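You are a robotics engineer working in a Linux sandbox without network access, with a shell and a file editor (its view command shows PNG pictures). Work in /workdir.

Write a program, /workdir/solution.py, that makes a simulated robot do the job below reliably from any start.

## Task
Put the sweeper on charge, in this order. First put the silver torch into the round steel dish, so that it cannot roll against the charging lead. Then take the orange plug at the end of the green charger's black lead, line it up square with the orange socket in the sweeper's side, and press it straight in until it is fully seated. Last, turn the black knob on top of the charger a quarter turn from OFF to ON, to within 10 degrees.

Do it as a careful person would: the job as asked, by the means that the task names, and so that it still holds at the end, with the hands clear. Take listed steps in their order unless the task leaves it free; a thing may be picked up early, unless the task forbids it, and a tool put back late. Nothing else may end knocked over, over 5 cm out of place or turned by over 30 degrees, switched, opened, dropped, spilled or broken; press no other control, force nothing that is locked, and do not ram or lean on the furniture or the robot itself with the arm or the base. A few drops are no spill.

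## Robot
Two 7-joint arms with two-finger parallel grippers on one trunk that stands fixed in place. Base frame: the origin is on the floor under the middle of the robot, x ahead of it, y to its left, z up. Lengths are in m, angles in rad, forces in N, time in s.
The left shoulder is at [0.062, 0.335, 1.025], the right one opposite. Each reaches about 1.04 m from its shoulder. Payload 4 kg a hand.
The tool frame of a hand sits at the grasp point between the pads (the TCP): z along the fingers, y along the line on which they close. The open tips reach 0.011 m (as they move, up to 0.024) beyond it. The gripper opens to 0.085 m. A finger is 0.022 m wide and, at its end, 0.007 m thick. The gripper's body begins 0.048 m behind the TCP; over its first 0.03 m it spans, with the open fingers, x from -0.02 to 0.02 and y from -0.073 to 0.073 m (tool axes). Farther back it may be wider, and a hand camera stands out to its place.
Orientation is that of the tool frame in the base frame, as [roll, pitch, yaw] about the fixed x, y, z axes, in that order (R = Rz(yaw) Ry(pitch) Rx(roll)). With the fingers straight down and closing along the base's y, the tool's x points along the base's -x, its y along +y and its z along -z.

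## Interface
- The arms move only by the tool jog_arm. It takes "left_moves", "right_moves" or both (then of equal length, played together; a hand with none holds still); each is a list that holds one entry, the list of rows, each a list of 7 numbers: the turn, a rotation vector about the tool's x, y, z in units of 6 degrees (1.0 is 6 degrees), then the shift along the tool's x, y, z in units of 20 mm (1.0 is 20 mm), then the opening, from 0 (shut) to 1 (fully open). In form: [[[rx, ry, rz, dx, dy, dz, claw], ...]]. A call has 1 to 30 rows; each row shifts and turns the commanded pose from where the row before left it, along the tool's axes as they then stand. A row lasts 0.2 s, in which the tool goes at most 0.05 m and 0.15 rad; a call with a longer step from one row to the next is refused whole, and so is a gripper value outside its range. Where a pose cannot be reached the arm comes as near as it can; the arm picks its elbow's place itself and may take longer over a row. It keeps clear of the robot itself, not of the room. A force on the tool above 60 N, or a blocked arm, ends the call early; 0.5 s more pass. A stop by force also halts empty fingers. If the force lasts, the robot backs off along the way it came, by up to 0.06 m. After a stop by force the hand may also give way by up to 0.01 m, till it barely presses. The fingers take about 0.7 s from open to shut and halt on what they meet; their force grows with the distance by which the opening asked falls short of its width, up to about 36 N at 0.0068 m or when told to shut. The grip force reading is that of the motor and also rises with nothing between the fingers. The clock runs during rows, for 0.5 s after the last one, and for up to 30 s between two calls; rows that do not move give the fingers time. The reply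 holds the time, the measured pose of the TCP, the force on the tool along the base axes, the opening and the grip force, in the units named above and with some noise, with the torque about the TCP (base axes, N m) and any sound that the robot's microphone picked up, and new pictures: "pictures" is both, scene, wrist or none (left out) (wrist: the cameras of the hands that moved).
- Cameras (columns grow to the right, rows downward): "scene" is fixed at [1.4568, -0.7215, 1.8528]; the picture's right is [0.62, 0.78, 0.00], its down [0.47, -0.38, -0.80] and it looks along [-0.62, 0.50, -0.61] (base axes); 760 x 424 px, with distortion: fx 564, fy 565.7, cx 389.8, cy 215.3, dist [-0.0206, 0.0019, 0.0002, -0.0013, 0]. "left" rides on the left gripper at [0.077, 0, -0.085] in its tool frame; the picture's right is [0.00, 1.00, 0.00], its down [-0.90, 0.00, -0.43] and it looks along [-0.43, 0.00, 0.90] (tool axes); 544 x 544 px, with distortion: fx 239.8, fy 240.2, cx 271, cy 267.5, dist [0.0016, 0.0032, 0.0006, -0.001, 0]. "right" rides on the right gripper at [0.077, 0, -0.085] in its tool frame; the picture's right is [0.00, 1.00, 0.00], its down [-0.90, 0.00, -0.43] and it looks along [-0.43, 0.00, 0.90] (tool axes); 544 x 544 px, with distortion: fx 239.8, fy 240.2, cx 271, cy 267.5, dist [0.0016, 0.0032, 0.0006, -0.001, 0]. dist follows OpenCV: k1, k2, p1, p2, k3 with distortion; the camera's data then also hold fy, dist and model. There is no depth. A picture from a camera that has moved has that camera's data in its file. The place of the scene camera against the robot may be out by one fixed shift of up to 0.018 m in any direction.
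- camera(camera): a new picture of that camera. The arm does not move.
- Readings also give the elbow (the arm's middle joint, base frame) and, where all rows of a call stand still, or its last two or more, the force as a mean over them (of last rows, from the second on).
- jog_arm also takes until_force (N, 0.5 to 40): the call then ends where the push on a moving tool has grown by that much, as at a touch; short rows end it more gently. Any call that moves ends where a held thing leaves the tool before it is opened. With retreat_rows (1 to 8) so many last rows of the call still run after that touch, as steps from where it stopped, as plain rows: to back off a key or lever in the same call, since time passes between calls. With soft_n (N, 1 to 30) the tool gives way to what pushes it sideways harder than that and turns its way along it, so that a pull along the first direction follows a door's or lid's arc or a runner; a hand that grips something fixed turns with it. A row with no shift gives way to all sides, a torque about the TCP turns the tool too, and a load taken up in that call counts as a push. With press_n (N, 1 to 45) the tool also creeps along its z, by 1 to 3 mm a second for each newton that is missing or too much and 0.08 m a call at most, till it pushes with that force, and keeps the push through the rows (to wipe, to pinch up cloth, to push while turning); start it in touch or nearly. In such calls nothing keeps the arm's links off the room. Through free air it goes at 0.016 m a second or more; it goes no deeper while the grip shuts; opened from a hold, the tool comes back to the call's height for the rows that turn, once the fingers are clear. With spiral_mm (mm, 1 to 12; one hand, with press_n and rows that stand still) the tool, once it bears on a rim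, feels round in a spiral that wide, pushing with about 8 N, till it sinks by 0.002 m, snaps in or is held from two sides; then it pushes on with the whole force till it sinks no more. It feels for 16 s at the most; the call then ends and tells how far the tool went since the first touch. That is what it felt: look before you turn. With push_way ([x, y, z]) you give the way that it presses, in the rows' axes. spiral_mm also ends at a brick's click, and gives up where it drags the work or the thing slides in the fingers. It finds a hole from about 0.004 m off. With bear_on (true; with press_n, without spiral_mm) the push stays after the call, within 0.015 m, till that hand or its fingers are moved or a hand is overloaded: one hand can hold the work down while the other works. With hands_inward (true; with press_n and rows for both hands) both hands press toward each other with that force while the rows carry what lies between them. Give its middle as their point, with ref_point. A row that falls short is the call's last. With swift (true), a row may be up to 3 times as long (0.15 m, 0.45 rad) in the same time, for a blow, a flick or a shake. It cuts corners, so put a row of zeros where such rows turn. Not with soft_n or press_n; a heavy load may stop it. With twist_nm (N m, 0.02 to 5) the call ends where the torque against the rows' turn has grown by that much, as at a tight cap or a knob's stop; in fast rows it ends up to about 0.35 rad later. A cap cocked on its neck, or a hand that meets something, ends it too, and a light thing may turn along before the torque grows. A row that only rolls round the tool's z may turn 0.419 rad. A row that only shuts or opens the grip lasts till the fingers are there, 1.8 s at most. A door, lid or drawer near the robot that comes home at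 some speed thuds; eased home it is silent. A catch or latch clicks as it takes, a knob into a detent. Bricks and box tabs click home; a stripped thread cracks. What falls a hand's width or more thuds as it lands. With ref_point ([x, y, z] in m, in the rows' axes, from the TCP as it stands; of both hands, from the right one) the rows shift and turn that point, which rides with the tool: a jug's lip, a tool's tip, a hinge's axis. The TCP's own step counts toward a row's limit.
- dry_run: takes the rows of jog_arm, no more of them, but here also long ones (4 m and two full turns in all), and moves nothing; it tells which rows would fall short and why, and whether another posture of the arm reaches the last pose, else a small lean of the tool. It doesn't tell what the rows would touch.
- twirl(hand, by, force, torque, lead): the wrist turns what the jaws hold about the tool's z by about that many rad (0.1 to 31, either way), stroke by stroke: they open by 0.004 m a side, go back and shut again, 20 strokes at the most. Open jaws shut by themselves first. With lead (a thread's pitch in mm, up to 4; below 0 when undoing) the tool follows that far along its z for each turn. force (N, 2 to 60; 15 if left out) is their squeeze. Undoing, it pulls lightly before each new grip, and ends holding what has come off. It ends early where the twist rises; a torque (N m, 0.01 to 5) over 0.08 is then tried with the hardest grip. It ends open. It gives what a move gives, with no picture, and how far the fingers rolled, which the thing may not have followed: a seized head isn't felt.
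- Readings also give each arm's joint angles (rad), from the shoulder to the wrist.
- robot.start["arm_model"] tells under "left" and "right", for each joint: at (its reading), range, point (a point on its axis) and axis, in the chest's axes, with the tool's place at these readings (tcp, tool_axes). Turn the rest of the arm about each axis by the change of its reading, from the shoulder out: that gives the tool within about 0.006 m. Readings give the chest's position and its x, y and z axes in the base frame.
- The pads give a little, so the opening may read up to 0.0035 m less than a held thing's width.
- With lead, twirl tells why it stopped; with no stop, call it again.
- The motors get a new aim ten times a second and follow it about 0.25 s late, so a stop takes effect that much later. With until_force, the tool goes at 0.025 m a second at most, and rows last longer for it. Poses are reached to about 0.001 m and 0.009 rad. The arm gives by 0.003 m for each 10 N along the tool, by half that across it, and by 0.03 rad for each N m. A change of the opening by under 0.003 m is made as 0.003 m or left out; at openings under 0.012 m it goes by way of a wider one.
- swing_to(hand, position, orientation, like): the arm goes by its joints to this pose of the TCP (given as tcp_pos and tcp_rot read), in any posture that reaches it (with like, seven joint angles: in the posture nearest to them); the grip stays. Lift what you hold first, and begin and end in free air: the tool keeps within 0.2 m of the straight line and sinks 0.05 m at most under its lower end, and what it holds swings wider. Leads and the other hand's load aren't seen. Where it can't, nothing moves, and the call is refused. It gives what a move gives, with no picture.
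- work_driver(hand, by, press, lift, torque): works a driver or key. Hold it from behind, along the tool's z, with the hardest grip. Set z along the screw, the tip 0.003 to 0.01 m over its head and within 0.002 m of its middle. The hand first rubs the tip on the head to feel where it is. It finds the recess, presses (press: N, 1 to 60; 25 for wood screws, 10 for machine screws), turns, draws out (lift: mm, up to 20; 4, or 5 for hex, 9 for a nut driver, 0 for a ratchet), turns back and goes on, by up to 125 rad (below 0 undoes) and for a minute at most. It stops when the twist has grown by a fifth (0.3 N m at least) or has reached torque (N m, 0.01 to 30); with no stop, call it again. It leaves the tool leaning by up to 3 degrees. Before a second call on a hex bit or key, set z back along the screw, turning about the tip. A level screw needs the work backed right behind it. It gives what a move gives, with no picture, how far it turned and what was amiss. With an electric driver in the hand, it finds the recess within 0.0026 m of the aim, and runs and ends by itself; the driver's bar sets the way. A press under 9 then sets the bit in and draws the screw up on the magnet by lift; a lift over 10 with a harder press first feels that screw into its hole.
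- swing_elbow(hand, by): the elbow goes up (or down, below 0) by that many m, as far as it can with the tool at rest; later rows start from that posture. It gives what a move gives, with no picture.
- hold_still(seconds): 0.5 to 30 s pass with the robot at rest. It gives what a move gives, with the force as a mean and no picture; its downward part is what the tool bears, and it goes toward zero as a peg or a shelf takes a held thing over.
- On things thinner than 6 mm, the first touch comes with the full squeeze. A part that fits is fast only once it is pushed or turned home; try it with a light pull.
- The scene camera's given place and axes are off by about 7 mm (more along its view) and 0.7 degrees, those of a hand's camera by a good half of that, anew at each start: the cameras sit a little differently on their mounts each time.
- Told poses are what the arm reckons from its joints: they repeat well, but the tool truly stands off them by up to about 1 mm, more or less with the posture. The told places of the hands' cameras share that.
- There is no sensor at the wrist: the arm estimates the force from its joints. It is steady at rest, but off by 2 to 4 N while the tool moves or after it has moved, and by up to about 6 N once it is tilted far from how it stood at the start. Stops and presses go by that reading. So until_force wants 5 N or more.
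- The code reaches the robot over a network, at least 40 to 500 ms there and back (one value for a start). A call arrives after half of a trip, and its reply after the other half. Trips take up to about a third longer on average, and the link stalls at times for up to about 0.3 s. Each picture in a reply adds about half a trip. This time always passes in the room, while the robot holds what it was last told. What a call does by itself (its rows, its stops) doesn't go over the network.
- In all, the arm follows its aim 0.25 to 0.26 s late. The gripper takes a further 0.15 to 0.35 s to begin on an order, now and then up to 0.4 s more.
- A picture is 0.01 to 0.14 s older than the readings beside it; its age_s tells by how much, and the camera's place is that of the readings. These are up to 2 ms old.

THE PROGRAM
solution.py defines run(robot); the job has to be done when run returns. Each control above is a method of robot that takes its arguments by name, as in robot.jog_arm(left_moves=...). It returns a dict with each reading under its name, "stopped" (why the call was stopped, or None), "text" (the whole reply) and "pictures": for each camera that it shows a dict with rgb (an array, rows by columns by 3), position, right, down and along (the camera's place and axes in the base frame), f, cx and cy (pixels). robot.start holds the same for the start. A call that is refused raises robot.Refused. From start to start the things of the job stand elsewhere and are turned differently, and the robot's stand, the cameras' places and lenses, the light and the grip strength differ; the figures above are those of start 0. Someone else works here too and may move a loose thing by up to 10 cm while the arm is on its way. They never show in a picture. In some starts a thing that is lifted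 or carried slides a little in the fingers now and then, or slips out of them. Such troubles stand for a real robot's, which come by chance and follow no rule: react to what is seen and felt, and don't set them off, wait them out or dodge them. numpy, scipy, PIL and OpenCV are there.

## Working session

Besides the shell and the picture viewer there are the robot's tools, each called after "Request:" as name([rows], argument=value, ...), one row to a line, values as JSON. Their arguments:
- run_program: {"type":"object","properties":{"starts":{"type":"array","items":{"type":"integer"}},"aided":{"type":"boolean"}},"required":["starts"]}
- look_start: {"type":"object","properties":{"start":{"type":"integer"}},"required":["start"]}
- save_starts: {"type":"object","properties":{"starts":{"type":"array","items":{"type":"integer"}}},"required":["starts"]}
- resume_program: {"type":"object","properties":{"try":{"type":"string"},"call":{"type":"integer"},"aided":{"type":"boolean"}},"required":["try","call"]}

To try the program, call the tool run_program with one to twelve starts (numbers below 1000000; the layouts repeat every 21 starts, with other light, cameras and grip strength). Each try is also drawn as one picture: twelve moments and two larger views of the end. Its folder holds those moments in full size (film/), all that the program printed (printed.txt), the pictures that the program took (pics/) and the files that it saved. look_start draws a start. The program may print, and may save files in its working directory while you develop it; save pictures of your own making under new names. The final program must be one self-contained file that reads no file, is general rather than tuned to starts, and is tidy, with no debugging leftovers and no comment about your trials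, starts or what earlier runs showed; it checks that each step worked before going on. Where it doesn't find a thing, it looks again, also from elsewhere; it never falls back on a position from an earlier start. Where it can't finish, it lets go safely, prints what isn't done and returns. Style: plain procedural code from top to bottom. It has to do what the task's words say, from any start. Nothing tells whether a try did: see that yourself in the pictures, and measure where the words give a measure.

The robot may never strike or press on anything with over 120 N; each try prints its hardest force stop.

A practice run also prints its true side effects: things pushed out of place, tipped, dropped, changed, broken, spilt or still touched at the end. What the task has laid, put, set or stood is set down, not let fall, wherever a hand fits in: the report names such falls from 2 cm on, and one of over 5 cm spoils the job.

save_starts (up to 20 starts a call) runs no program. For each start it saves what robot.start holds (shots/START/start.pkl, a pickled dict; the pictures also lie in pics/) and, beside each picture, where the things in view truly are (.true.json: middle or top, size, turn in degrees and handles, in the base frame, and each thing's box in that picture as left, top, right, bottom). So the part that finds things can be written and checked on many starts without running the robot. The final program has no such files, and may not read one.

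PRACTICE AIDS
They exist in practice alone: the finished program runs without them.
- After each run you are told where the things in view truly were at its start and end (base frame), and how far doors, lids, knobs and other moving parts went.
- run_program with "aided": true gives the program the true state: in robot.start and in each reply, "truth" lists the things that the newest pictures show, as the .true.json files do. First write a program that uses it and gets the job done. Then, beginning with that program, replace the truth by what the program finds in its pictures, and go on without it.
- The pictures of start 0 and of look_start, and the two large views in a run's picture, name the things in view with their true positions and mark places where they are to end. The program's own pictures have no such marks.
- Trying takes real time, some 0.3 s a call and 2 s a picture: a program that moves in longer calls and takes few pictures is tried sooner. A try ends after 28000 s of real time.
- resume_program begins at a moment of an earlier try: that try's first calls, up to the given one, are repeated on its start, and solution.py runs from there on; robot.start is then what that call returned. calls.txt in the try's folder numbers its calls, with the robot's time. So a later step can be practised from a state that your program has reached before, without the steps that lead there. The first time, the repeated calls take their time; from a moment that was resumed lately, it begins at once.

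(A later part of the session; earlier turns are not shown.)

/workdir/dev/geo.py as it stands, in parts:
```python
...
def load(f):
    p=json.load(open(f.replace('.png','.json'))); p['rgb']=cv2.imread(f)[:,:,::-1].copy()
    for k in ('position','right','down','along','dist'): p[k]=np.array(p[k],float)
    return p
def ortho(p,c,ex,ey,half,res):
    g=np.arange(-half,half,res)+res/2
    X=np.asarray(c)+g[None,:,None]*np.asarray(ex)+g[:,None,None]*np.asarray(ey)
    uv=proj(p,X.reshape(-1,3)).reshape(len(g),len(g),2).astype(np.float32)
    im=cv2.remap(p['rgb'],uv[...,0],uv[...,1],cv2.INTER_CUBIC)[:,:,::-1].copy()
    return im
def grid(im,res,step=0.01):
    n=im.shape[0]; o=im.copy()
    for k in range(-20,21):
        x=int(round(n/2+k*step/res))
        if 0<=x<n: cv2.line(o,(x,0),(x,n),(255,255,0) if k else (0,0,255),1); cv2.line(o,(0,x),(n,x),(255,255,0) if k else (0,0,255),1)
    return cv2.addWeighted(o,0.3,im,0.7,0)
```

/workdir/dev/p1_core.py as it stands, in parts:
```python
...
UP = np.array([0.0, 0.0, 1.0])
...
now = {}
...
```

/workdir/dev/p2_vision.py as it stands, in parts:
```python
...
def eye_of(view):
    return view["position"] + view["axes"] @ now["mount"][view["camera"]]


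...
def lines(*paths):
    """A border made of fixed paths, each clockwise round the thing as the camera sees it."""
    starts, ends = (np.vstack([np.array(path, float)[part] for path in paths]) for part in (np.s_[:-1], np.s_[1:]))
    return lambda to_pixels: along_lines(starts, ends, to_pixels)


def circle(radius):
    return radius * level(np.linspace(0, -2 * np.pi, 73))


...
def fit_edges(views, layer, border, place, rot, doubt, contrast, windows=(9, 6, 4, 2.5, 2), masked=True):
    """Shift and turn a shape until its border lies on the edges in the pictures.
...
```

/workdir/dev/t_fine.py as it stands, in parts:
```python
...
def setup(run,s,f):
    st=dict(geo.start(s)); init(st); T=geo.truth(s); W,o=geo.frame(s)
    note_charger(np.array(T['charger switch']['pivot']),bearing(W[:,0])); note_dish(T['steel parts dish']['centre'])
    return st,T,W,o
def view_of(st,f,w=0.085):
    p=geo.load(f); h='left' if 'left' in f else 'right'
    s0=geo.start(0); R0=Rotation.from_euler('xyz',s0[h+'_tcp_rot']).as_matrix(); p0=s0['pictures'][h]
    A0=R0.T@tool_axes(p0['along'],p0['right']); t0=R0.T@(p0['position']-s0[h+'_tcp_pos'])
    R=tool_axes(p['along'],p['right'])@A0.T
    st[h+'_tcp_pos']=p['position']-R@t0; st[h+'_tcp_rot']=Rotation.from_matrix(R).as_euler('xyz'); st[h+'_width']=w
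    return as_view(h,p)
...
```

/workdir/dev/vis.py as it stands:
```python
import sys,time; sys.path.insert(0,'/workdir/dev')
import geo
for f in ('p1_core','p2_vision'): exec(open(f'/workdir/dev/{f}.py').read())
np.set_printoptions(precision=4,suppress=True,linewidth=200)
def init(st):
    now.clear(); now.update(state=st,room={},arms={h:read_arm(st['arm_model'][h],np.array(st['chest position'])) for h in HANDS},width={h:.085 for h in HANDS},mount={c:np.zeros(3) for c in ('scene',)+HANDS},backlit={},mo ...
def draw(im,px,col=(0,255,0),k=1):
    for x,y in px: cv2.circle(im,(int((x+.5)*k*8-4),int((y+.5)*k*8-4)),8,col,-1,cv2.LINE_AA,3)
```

View /workdir/dev/m1.png

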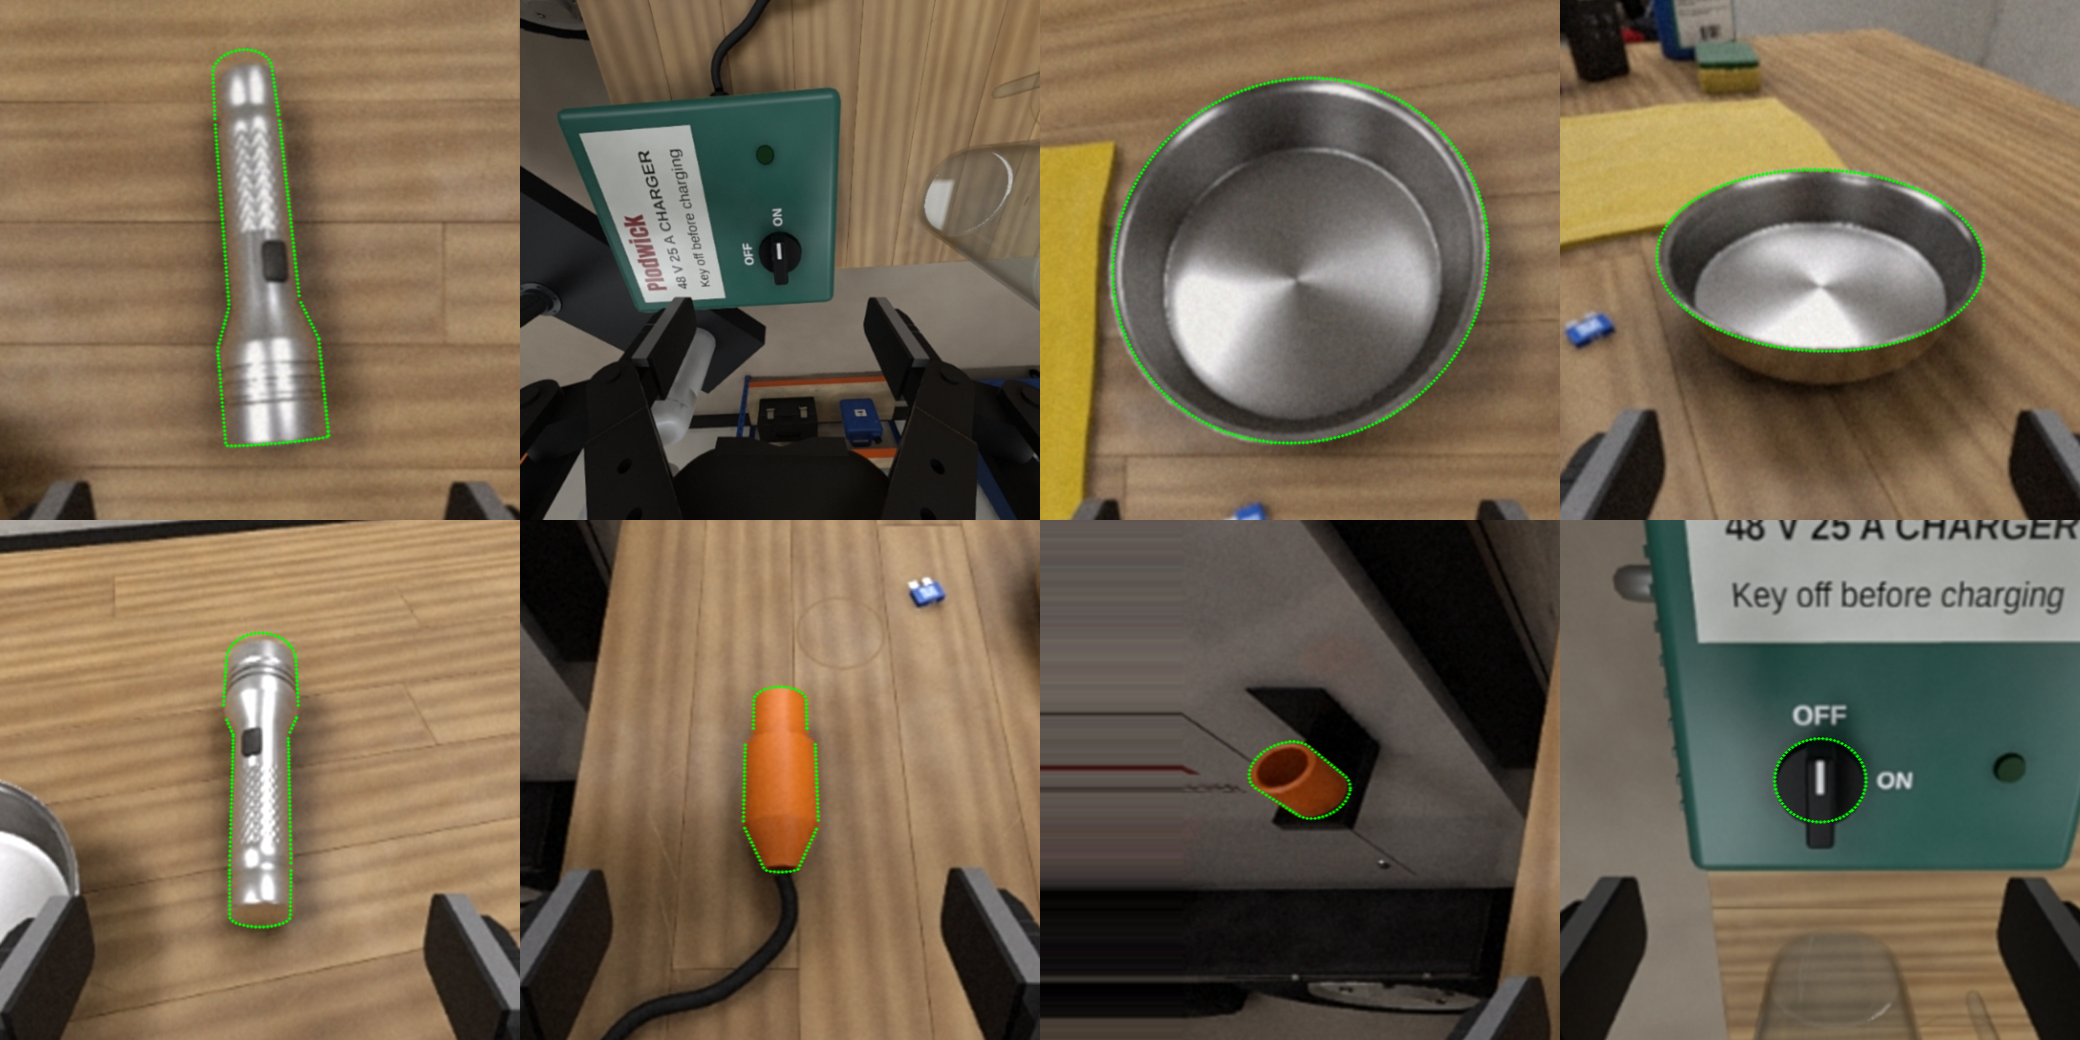

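```bash
cd /workdir; cat > dev/t_k.py <<'EOF'
import sys; sys.argv=['x']; __name__='m'
exec(open('/workdir/dev/t_fine.py').read())
st,T,W,o=setup('006',0,None); k=now['knob']
fs=['/workdir/runs/006_start0/pics/083_right.png','/workdir/runs/006_start0/pics/102_right.png']+glob.glob('/workdir/runs/004_start0/pics/019*png')
V=[view_of(st,f) for f in fs]; print(fs,now['mount'])
label = lines([(-0.1245, -0.041, 0), (-0.1245, 0.0935, 0), (-0.052, 0.0935, 0), (-0.052, -0.041, 0), (-0.1245, -0.041, 0)])
for vs in ([V[0]],[V[1]],[V[2]],V):
    r=fit_edges(vs,'light',label,k+0.003*UP,W,[.01,.01,.005,0,0,.1],25); print('label',(r[0]-k)@W,r[2],'eye',(eye_of(vs[0])-k)@W)
for rad in (0.016,0.0165,0.017):
  for vs in ([V[0]],[V[1]],[V[2]],V):
    r=fit_edges(vs,'shade',lines(circle(rad)),k+0.005*UP,W,[.003,.003,.005,0,0,0],15); print('disc',rad,(r[0]-k)@W,r[2])
ims=[]
for z in (1.006,1.02,1.024):
    row=[]
    for v,f in zip(V,fs):
        p=geo.load(f); p['position']=eye_of(v); im=geo.ortho(p,k*[1,1,0]+z*UP,W[:,1],W[:,0],0.03,0.00015); row.append(geo.grid(((im/255.)**.55*255).astype(np.uint8),0.00015,0.005))
    ims.append(np.hstack(row))
cv2.imwrite('/workdir/dev/m1.png',np.vstack(ims))
EOF
python3 dev/t_k.py
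```

```text
['/workdir/runs/006_start0/pics/083_right.png', '/workdir/runs/006_start0/pics/102_right.png', '/workdir/runs/004_start0/pics/019_right.png'] {'scene': array([0., 0., 0.]), 'left': array([0., 0., 0.]), 'right': array([-0.0009,  0.0004,  0.0063])}
label [ 0.0023 -0.0006 -0.0054] 0.9611111 eye [-0.0739  0.0001  0.1639]
label [-0.0006 -0.0032 -0.0053] 0.9962963 eye [0.0038 0.0744 0.1629]
label [-0.     -0.0006 -0.0061] 1.0 eye [0.002  0.001  0.1842]
label [ 0.0002 -0.0005 -0.0056] 0.4715394 eye [-0.0739  0.0001  0.1639]
disc 0.016 [-0.0026  0.      0.0036] 0.54545456
disc 0.016 [-0.0009  0.0022  0.0041] 0.6060606
disc 0.016 [-0.0004 -0.0002  0.0072] 0.78854036
disc 0.016 [-0.0006 -0.0002  0.0062] 0.57538784
disc 0.0165 [-0.0022 -0.0002  0.004 ] 0.6617647
disc 0.0165 [-0.001   0.0014  0.0037] 0.6617647
disc 0.0165 [-0.0005 -0.0002  0.0029] 0.78790224
disc 0.0165 [-0.0007 -0.0002  0.0046] 0.6091701
disc 0.017 [-0.0013 -0.0001  0.0036] 0.78571427
disc 0.017 [-0.001   0.0009  0.0041] 0.8
disc 0.017 [-0.0004 -0.0001 -0.0003] 0.8013919
disc 0.017 [-0.0009 -0.      0.0017] 0.6819906
```

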